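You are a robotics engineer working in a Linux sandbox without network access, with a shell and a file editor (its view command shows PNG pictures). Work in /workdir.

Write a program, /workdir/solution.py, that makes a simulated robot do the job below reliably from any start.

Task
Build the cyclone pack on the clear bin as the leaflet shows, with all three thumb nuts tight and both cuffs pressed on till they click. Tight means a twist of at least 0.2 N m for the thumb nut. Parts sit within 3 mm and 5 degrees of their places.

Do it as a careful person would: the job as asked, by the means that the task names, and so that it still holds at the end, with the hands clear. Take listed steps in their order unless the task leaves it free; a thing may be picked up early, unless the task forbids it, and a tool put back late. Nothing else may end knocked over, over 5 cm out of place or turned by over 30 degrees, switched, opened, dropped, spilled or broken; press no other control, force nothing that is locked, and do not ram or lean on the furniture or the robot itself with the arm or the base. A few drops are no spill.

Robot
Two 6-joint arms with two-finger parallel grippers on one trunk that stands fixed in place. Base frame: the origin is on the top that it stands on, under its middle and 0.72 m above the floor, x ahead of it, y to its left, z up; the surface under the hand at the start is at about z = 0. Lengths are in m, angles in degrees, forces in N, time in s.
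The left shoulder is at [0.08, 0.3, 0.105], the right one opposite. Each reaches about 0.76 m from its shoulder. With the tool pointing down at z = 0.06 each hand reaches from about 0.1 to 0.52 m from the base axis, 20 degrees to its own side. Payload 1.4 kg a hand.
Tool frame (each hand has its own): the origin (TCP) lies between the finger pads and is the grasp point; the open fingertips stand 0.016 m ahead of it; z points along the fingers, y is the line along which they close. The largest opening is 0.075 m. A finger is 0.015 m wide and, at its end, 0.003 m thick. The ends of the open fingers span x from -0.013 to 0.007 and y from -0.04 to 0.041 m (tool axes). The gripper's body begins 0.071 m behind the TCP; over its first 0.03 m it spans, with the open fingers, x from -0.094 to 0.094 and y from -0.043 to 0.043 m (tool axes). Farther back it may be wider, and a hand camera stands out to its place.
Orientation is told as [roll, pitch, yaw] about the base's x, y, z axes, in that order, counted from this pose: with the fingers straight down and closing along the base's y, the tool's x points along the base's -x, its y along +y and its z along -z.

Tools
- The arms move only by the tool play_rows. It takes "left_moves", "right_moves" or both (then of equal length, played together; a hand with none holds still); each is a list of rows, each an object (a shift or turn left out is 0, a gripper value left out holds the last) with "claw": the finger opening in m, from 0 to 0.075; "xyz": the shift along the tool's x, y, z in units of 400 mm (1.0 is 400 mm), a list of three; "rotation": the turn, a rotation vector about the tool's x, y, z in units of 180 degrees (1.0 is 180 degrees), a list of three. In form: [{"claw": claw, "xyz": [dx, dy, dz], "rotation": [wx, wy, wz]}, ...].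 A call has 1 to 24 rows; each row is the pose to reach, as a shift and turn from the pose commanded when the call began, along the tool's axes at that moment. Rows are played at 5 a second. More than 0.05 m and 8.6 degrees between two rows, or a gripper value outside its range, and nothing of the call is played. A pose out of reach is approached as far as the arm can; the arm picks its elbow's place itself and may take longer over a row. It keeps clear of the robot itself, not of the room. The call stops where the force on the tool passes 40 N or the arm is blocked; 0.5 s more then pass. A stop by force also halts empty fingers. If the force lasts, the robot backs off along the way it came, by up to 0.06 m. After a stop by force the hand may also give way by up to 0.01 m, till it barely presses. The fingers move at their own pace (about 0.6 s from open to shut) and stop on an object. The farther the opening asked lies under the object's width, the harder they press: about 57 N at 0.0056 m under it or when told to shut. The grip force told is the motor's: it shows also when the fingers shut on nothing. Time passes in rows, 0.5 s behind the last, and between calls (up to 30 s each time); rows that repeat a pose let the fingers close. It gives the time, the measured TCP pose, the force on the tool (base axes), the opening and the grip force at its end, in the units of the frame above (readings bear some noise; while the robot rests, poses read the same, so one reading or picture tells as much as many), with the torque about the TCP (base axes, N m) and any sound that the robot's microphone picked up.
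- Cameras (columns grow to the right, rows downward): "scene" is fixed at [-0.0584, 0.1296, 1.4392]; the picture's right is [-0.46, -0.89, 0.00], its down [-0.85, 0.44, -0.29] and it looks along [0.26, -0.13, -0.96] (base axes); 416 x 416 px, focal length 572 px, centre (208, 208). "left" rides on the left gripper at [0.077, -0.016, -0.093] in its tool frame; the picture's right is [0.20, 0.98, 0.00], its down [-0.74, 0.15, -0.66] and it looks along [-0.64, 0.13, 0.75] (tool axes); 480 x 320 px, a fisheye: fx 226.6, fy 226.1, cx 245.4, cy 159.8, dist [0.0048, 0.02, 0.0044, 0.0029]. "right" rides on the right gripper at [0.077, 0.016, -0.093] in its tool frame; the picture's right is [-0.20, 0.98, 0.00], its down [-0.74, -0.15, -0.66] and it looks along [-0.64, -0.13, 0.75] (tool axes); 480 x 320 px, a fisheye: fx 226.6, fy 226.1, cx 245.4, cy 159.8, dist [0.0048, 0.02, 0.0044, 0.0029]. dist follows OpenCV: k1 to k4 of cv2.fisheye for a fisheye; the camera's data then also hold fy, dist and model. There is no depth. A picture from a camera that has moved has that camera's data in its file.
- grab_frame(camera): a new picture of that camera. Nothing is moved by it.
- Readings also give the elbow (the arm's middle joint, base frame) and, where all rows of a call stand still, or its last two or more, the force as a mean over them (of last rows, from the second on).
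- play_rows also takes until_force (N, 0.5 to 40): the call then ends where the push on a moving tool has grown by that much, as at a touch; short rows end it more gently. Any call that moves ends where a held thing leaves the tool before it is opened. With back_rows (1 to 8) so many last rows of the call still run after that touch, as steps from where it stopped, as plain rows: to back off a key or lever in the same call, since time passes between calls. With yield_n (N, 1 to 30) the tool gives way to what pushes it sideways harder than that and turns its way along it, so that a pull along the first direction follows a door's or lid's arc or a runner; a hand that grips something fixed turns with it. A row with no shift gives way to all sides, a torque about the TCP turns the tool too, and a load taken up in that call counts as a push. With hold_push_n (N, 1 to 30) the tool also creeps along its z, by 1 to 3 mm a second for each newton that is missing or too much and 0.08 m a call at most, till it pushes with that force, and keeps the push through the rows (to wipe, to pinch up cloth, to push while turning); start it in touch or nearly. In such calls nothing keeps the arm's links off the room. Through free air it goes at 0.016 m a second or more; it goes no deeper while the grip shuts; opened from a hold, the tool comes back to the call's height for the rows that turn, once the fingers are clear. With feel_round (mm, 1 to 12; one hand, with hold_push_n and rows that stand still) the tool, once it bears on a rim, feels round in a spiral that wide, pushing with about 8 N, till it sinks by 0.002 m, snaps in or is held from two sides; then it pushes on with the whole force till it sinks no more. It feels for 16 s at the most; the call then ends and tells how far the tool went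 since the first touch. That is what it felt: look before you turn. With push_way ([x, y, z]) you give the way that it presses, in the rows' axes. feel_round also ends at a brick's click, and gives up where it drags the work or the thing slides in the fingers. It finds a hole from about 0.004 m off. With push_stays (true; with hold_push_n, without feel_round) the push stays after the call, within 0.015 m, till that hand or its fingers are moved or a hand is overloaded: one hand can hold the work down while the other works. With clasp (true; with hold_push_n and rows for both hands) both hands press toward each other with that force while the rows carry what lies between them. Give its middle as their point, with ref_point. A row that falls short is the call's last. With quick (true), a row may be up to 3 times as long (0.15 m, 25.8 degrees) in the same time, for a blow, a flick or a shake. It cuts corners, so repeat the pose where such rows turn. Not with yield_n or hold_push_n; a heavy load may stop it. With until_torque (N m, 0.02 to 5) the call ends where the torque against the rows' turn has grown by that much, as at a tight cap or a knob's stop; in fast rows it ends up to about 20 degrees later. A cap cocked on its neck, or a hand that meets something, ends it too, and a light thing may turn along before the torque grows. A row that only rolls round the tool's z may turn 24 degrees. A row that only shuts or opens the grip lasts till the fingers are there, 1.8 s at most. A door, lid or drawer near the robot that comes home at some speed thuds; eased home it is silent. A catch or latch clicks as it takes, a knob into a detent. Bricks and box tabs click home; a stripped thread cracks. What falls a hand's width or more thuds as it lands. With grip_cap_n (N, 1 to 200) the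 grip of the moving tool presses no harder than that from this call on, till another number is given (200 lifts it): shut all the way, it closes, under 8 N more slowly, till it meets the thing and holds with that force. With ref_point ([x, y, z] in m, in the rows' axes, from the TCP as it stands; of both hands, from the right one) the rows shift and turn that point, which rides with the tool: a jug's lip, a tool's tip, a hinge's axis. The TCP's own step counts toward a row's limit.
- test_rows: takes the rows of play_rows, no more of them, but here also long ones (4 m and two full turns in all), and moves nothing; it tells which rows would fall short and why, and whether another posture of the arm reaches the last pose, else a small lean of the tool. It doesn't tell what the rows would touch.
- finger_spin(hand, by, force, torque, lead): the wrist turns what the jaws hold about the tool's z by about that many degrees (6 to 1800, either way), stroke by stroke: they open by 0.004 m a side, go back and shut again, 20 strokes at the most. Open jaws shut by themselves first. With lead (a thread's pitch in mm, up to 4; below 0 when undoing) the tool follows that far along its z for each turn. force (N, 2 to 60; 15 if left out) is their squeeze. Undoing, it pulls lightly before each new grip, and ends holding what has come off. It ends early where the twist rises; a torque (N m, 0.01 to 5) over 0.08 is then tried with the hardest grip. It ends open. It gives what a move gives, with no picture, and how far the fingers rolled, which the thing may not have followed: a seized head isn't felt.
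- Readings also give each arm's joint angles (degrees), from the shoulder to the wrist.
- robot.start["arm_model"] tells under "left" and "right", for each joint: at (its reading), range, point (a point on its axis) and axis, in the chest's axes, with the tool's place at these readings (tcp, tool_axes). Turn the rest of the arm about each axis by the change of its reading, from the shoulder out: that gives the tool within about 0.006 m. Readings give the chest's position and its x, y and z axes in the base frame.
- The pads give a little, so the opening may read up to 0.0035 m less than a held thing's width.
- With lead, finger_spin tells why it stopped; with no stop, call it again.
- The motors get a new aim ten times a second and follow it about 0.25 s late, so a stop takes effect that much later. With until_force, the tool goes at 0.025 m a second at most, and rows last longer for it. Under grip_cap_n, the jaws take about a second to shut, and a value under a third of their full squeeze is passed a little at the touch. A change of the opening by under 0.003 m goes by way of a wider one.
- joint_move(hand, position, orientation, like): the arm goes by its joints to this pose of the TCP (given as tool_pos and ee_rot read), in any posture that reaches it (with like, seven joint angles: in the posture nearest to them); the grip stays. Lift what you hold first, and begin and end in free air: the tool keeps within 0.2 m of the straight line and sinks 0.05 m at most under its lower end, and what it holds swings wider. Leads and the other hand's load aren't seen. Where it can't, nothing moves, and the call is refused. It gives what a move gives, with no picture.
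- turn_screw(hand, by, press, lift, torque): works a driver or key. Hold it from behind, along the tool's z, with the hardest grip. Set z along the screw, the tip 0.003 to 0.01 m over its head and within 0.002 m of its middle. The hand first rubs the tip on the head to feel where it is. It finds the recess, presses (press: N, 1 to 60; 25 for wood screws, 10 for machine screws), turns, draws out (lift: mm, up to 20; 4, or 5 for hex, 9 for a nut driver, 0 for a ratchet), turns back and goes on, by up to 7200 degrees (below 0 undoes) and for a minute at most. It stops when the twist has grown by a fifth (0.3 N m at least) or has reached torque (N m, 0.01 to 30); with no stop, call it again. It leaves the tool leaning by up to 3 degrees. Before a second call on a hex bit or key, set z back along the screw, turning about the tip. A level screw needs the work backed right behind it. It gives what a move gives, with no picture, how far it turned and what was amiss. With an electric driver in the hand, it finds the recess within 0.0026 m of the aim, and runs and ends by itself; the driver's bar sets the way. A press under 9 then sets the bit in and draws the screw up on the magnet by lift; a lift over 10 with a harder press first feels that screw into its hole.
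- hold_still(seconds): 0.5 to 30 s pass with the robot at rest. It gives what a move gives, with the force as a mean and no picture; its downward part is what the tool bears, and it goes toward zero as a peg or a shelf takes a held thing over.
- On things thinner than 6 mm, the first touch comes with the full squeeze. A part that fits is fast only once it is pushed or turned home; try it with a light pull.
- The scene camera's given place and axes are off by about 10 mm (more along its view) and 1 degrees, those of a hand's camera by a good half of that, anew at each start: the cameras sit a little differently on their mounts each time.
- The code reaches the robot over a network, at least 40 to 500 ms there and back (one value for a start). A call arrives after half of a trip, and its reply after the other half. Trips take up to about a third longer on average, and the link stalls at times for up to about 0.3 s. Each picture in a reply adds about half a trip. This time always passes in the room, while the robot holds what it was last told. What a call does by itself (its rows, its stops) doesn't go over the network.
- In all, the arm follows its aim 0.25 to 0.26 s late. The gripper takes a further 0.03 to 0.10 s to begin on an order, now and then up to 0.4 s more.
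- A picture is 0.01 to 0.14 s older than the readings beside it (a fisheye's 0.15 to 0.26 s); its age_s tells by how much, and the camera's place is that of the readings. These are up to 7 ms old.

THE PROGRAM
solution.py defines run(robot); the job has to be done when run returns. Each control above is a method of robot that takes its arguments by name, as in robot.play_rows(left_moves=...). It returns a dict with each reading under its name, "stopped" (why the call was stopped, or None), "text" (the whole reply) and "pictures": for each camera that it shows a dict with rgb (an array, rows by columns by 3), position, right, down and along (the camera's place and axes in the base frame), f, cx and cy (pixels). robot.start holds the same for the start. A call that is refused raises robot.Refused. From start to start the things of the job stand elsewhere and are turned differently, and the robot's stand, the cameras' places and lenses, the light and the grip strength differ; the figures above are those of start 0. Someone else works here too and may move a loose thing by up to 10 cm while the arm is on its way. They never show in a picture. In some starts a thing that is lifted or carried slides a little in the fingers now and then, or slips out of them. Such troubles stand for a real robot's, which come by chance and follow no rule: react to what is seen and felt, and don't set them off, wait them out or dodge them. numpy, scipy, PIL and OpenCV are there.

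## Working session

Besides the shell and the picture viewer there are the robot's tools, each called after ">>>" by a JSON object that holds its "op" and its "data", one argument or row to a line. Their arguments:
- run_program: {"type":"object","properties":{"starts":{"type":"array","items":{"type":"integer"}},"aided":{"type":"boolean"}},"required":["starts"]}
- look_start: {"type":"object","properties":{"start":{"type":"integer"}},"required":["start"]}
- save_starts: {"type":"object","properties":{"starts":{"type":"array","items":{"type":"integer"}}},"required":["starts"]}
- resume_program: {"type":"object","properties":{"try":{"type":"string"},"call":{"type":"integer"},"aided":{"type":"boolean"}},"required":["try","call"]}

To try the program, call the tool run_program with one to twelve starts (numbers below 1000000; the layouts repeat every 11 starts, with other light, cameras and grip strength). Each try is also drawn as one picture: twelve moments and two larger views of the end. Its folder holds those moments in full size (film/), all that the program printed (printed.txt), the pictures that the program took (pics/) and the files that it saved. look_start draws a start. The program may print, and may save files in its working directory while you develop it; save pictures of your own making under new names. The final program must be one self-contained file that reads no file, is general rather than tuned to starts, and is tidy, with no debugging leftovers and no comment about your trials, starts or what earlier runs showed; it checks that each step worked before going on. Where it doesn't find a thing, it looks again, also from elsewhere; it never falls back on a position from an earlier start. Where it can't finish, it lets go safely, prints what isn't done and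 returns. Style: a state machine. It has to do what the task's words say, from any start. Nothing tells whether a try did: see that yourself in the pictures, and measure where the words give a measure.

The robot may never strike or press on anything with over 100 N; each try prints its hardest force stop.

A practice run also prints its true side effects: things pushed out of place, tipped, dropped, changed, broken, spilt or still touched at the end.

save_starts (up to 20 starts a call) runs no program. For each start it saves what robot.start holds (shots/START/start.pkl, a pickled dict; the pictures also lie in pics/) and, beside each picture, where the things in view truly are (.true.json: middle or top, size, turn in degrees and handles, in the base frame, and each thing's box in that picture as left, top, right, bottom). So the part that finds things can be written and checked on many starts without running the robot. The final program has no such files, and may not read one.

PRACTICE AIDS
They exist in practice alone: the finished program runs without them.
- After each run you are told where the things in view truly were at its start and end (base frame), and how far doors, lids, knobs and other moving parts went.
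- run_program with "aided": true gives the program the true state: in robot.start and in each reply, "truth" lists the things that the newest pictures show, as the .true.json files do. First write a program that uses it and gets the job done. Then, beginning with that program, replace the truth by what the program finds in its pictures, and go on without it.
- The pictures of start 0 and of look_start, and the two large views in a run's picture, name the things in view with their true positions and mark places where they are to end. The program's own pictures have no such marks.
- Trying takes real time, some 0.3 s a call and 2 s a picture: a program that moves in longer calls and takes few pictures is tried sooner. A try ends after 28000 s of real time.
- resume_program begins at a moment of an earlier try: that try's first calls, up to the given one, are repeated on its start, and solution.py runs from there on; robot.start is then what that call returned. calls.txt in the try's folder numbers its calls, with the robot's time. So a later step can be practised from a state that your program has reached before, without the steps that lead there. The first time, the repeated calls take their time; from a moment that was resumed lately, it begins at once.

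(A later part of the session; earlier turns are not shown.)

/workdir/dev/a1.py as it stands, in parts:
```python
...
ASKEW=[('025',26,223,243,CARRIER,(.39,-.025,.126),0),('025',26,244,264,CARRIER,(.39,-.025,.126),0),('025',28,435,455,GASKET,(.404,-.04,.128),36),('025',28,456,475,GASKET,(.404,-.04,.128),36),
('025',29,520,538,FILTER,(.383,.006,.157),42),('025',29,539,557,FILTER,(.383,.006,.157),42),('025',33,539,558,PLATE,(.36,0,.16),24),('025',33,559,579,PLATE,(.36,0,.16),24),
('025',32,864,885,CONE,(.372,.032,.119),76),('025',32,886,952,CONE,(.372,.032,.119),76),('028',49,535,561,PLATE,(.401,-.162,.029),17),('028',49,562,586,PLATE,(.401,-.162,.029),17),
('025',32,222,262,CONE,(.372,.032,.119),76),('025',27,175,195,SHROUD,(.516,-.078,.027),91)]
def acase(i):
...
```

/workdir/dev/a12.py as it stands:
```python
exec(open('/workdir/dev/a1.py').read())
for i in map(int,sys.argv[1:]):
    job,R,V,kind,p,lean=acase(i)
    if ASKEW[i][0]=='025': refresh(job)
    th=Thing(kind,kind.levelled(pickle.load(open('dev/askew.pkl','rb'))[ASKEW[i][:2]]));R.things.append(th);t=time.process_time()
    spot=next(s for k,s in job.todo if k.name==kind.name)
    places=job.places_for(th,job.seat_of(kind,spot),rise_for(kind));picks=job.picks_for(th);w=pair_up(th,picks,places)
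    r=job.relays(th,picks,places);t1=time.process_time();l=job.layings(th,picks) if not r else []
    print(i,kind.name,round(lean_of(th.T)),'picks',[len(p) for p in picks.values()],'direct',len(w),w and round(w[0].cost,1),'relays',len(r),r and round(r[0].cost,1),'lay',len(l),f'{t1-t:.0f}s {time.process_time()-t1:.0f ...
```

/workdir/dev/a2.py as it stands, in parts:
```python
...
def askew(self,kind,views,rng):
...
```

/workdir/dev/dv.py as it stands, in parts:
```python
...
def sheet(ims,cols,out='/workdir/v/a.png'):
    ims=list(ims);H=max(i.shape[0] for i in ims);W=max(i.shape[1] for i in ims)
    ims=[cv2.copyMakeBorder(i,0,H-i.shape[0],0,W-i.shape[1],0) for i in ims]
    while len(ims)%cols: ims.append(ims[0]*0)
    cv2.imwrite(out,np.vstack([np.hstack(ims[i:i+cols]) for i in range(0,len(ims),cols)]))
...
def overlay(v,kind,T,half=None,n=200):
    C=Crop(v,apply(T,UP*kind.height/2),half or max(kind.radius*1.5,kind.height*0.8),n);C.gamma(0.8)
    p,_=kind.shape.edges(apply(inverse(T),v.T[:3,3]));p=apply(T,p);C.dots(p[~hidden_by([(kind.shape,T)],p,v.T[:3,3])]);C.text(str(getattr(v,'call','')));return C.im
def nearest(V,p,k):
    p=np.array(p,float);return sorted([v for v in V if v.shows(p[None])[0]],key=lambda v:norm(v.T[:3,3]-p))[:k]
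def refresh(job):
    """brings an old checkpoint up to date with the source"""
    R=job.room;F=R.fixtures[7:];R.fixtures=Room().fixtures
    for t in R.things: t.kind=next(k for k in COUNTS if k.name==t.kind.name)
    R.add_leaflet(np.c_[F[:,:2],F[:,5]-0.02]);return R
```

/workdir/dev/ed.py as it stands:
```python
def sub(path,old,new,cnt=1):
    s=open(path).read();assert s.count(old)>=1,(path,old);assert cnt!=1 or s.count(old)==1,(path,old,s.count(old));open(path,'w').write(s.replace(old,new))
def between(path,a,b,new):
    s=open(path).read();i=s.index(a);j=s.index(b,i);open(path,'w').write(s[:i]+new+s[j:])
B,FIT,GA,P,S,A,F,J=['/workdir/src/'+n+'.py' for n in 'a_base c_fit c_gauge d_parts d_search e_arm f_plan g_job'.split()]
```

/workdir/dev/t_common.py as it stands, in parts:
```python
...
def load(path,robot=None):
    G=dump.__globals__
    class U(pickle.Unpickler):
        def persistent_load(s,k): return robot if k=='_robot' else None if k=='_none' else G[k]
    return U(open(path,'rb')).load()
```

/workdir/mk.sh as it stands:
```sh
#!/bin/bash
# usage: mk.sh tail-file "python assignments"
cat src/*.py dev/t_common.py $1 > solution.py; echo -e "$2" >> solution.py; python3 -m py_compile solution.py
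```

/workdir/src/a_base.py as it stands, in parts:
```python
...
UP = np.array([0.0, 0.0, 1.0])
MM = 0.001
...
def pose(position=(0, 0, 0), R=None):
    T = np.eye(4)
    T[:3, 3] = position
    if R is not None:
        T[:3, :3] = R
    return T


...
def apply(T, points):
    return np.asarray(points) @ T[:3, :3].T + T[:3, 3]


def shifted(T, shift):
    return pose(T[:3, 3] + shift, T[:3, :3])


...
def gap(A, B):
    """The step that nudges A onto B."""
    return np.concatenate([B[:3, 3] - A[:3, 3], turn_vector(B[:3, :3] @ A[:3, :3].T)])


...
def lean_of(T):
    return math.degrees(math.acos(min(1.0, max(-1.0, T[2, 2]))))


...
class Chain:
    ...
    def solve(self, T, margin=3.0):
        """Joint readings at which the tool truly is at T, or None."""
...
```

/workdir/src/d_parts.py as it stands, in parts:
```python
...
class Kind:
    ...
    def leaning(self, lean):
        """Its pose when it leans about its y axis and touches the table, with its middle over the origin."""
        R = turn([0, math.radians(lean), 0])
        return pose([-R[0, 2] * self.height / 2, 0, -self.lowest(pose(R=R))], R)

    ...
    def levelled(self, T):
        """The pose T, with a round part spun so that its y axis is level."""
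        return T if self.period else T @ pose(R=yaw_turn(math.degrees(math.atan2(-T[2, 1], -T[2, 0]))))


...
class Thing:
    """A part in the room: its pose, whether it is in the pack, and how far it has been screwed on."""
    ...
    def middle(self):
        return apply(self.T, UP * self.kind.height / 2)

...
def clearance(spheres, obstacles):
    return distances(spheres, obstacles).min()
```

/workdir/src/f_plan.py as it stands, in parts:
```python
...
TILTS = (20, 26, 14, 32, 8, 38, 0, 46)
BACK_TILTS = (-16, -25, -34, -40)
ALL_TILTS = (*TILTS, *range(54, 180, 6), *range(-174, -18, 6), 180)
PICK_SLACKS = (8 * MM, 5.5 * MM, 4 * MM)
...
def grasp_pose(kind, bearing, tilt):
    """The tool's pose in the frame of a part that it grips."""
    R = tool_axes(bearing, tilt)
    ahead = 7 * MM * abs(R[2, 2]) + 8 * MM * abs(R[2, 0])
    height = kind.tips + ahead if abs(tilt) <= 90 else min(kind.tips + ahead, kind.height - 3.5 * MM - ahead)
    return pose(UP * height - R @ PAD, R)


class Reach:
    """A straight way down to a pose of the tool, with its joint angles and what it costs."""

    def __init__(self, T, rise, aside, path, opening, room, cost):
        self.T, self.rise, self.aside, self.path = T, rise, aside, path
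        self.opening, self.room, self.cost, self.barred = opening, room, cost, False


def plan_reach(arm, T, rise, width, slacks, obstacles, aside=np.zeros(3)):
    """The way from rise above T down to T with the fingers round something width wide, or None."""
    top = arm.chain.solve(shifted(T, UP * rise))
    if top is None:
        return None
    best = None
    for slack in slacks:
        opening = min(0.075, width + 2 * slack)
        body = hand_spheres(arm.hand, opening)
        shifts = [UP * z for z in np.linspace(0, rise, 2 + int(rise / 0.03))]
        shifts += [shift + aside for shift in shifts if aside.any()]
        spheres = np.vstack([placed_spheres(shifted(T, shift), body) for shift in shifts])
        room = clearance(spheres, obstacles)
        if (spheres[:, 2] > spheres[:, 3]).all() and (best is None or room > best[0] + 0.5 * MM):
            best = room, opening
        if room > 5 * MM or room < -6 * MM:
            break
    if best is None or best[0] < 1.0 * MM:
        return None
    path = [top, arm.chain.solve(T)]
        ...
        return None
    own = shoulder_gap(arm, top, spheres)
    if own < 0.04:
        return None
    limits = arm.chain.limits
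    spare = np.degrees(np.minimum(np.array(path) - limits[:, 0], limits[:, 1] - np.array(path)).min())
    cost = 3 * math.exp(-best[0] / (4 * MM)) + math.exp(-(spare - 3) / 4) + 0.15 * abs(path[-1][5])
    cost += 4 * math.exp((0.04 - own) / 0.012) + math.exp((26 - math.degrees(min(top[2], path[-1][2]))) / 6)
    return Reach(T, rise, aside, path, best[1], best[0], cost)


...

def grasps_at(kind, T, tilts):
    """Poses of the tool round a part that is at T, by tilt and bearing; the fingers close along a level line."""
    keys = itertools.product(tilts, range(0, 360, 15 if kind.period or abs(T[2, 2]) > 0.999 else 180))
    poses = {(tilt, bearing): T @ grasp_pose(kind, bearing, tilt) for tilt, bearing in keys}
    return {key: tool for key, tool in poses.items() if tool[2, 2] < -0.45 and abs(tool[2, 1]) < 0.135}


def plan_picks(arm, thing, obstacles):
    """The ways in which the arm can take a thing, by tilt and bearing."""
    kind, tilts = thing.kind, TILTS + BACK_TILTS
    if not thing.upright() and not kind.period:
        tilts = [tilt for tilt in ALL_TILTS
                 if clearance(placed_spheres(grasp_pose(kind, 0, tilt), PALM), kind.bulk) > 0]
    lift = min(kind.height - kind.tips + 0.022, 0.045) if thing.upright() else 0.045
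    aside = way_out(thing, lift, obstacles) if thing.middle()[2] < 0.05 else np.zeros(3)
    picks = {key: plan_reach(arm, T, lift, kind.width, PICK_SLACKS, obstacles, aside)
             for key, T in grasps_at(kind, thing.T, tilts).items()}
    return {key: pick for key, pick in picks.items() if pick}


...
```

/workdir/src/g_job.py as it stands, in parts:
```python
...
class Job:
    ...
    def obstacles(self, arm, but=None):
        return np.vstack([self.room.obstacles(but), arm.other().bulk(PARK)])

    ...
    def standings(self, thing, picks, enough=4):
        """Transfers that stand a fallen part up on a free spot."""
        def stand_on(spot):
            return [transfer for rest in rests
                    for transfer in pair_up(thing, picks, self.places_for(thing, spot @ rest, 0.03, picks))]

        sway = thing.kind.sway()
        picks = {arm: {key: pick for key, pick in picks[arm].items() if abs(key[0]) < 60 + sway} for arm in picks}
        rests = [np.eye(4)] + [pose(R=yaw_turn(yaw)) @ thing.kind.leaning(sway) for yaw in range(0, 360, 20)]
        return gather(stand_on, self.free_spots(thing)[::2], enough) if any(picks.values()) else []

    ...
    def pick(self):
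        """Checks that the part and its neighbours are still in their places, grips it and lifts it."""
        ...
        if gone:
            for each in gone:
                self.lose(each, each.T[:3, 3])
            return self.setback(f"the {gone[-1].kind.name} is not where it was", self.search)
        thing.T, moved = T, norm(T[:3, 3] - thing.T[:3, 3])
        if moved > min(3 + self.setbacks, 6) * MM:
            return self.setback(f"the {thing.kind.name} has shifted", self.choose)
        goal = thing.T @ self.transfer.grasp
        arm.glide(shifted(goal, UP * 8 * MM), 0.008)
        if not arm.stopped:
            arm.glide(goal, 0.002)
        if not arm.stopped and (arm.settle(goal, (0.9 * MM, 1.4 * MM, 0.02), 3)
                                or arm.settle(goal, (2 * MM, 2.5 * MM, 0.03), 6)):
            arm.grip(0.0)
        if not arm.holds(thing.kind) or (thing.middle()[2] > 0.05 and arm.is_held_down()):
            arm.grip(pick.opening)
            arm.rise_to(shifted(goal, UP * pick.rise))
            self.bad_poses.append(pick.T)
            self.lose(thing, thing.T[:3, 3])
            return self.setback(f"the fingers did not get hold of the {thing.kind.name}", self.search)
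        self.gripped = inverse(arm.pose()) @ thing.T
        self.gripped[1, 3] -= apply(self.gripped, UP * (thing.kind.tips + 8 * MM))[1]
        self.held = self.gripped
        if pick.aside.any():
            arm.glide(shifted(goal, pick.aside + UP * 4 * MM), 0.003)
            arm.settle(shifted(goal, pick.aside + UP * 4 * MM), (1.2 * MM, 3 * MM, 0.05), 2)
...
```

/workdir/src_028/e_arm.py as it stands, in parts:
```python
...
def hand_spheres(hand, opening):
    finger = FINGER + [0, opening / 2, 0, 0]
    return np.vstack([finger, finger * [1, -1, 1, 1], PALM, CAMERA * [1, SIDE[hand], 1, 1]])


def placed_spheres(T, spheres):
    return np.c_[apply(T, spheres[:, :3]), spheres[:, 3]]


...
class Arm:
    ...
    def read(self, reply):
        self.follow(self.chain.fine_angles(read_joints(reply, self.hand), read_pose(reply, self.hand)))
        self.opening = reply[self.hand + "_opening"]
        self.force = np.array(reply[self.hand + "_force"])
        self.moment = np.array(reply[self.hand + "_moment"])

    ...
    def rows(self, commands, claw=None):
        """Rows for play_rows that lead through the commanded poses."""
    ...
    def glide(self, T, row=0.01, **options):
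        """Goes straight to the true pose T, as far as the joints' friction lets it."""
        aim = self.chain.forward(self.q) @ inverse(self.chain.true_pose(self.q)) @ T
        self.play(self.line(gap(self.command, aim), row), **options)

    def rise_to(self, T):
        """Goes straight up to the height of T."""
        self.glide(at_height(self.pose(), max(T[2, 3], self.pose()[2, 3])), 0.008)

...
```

```bash
cd /workdir; python3 - <<'EOF'
exec(open('/workdir/dev/ed.py').read())
sub(J,"thing.kind.leaning(sway) for yaw in range(0, 360, 20)]","thing.kind.leaning(sway) for yaw in range(0, 360, 20) if sway]")
EOF
cat > dev/a13.py <<'EOF'
exec(open('/workdir/dev/a1.py').read());ims=[]
for i in map(int,sys.argv[1:]):
    job,R,V,kind,p,lean=acase(i)
    if ASKEW[i][0]=='025': refresh(job)
    th=Thing(kind,kind.levelled(pickle.load(open('dev/askew.pkl','rb'))[ASKEW[i][:2]]));R.things.append(th)
    tilts=TILTS+BACK_TILTS if kind.period else ALL_TILTS;rows=[]
    for key,T in grasps_at(kind,th.T,tilts).items():
        room=clearance(placed_spheres(T,hand_spheres('left',kind.width+0.008)),R.obstacles(th))
        rows.append((round(room*1e3,1),key,round(180-lean_of(T)),[(a.chain.solve(T) is not None,a.chain.solve(shifted(T,UP*0.045)) is not None) for a in job.arms]))
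    print(i,len(rows));[print('  ',r) for r in sorted(rows,reverse=True)[:14]]
    ims+=[overlay(v,kind,th.T,0.09,280) for v in nearest(V,th.middle(),4)]
sheet(ims,4)
EOF
python3 dev/a13.py 2 9
```

```text
2 19
   (np.float64(10.8), (26, 180), 62, [(False, False), (False, False)])
   (np.float64(10.6), (-25, 0), 61, [(False, False), (False, False)])
   (np.float64(10.2), (20, 180), 56, [(False, False), (False, False)])
   (np.float64(9.7), (-16, 0), 52, [(False, False), (False, False)])
   (np.float64(9.7), (-34, 180), 2, [(False, False), (False, False)])
   (np.float64(9.6), (-40, 180), 4, [(False, False), (False, False)])
   (np.float64(9.5), (14, 180), 50, [(False, False), (False, False)])
   (np.float64(9.3), (46, 0), 10, [(False, False), (False, False)])
   (np.float64(9.1), (-25, 180), 11, [(False, False), (False, False)])
   (np.float64(8.6), (38, 0), 2, [(False, False), (False, False)])
   (np.float64(8.3), (8, 180), 44, [(False, False), (False, False)])
   (np.float64(8.3), (-16, 180), 20, [(False, False), (False, False)])
   (np.float64(8.2), (32, 0), 4, [(False, False), (False, False)])
   (np.float64(7.7), (26, 0), 10, [(False, False), (False, False)])
9 39
   (np.float64(-0.7), (132, 0), 57, [(False, False), (False, False)])
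   (np.float64(-0.7), (126, 0), 51, [(False, False), (False, False)])
   (np.float64(-0.8), (120, 0), 45, [(False, False), (False, False)])
   (np.float64(-2.3), (114, 0), 39, [(False, False), (False, False)])
   (np.float64(-2.6), (-102, 180), 27, [(False, False), (False, False)])
   (np.float64(-2.8), (-96, 180), 21, [(False, False), (False, False)])
   (np.float64(-3.7), (-108, 180), 33, [(False, False), (False, False)])
   (np.float64(-4.6), (108, 0), 33, [(False, False), (False, False)])
   (np.float64(-5.0), (-114, 180), 39, [(False, False), (False, False)])
   (np.float64(-5.0), (-120, 180), 45, [(False, False), (False, False)])
   (np.float64(-6.0), (-126, 180), 51, [(False, False), (False, False)])
   (np.float64(-6.2), (-132, 180), 57, [(False, False), (False, False)])
   (np.float64(-6.5), (102, 0), 27, [(False, False), (False, False)])
   (np.float64(-6.5), (-90, 180), 15, [(False, False), (False, False)])
```

```bash
cd /workdir; python3 - <<'EOF'
exec(open('/workdir/dev/ed.py').read())
between(F,'def grasps_at(','def plan_picks(','''def grasps_at(kind, T, tilts):
    """Poses of the tool round a part at T, by tilt and bearing; one that lies on the table is gripped level."""
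    lying = not kind.period and abs(T[2, 2]) < 0.999 and apply(T, UP * kind.height / 2)[2] < 0.05
    keys = itertools.product(tilts, range(0, 360, 180 if lying else 15))
    poses = {(tilt, bearing): T @ grasp_pose(kind, bearing, tilt) for tilt, bearing in keys}
    return {key: tool for key, tool in poses.items() if tool[2, 2] < -0.45}


''')
sub(F,'''    picks = {key: plan_reach(arm, T, lift, kind.width, PICK_SLACKS, obstacles, aside)
''','''    picks = {key: plan_reach(arm, T, lift, kind.width, PICK_SLACKS, obstacles, aside, abs(T[2, 1]) > 0.14)
''')
between(F,'class Reach:','    if top is None:','''class Reach:
    """A straight way to a pose of the tool from the direction way, with its joint angles and what it costs."""

    def __init__(self, T, way, rise, aside, path, opening, room, cost):
        self.T, self.way, self.rise, self.aside, self.path = T, way, rise, aside, path
        self.opening, self.room, self.cost, self.barred = opening, room, cost, False


def plan_reach(arm, T, rise, width, slacks, obstacles, aside=np.zeros(3), slanting=False):
    """The way from rise above T to T with the fingers round something width wide, or None.

    A slanting way comes in along the fingers.
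    """
    way = -T[:3, 2] if slanting else UP
    top = arm.chain.solve(shifted(T, way * rise))
''')
sub(F,'''        shifts += [shift + aside for shift in shifts if aside.any()]
''','''        shifts += [shift + aside for shift in shifts if aside.any()] + [way * z for _, _, z in shifts if slanting]
''')
sub(F,'return Reach(T, rise, aside,','return Reach(T, way, rise, aside,')
sub(J,'arm.glide(shifted(goal, UP * 8 * MM), 0.008)','arm.glide(shifted(goal, pick.way * 8 * MM), 0.008)')
sub(J,'''            arm.rise_to(shifted(goal, UP * pick.rise))
''','''            arm.glide(shifted(arm.pose(), pick.way * (pick.rise - gap(goal, arm.pose())[:3] @ pick.way)), 0.008)
''')
EOF
grep -n "def gap" -A6 src/a_base.py; python3 dev/a12.py 0 2 4 7 9 10
```

```text
89:def gap(A, B):
90-    """The step that nudges A onto B."""
91-    return np.concatenate([B[:3, 3] - A[:3, 3], turn_vector(B[:3, :3] @ A[:3, :3].T)])
92-
93-
94-def yaw_of(T):
95-    return math.degrees(math.atan2(T[1, 0] - T[0, 1], T[0, 0] + T[1, 1]))
0 black cone carrier 0 picks [43, 47] direct 76 0.3 relays 187 0.7 lay 0 25s 0s
2 orange gasket 36 picks [0, 42] direct 32 0.9 relays 60 0.6 lay 0 5s 0s
4 white pleated filter 41 picks [44, 38] direct 4 4.8 relays 912 0.4 lay 0 9s 0s
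7 grey vortex plate 9 picks [38, 11] direct 41 1.2 relays 152 0.5 lay 0 8s 0s
9 purple cone 75 picks [0, 0] direct 0 [] relays 0 [] lay 0 3s 0s
10 grey vortex plate 17 picks [2, 118] direct 47 0.8 relays 256 0.1 lay 0 8s 0s
```

```bash
cd /workdir; ./mk.sh dev/t5.py "SLIPS={58:[('carrier',.04,0),('filter',.035,0),('nut',.04,1)],59:[('cone',.03,1),('sleeve',.03,0),('yellow',.03,0)],60:[('gasket',.03,0),('lid',.04,0)],61:[('plate',.035,0),('nut',.025,0),('yellow',.05,0)],62:[('green',.04,0),('cone',.04,4),('lid',.025,0)],63:[('shroud',.08,0),('gasket',.06,0),('filter',.02,0)],64:[('carrier',.02,0),('plate',.06,0),('sleeve',.05,0)],65:[('cone',.02,2),('cone',.06,5),('nut',.07,2)],66:[('gasket',.12,0),('plate',.15,0),('lid',.12,0)],67:[('carrier',.13,0),('filter',.05,0),('sleeve',.12,0)],68:[('tube',.1,0),('plate',.02,0),('lid',.07,0)],69:[('gasket',.02,0),('nut',.12,0),('yellow',.02,0)]}"; rm -rf src_029; cp -r src src_029
```

```text
(no output)
```

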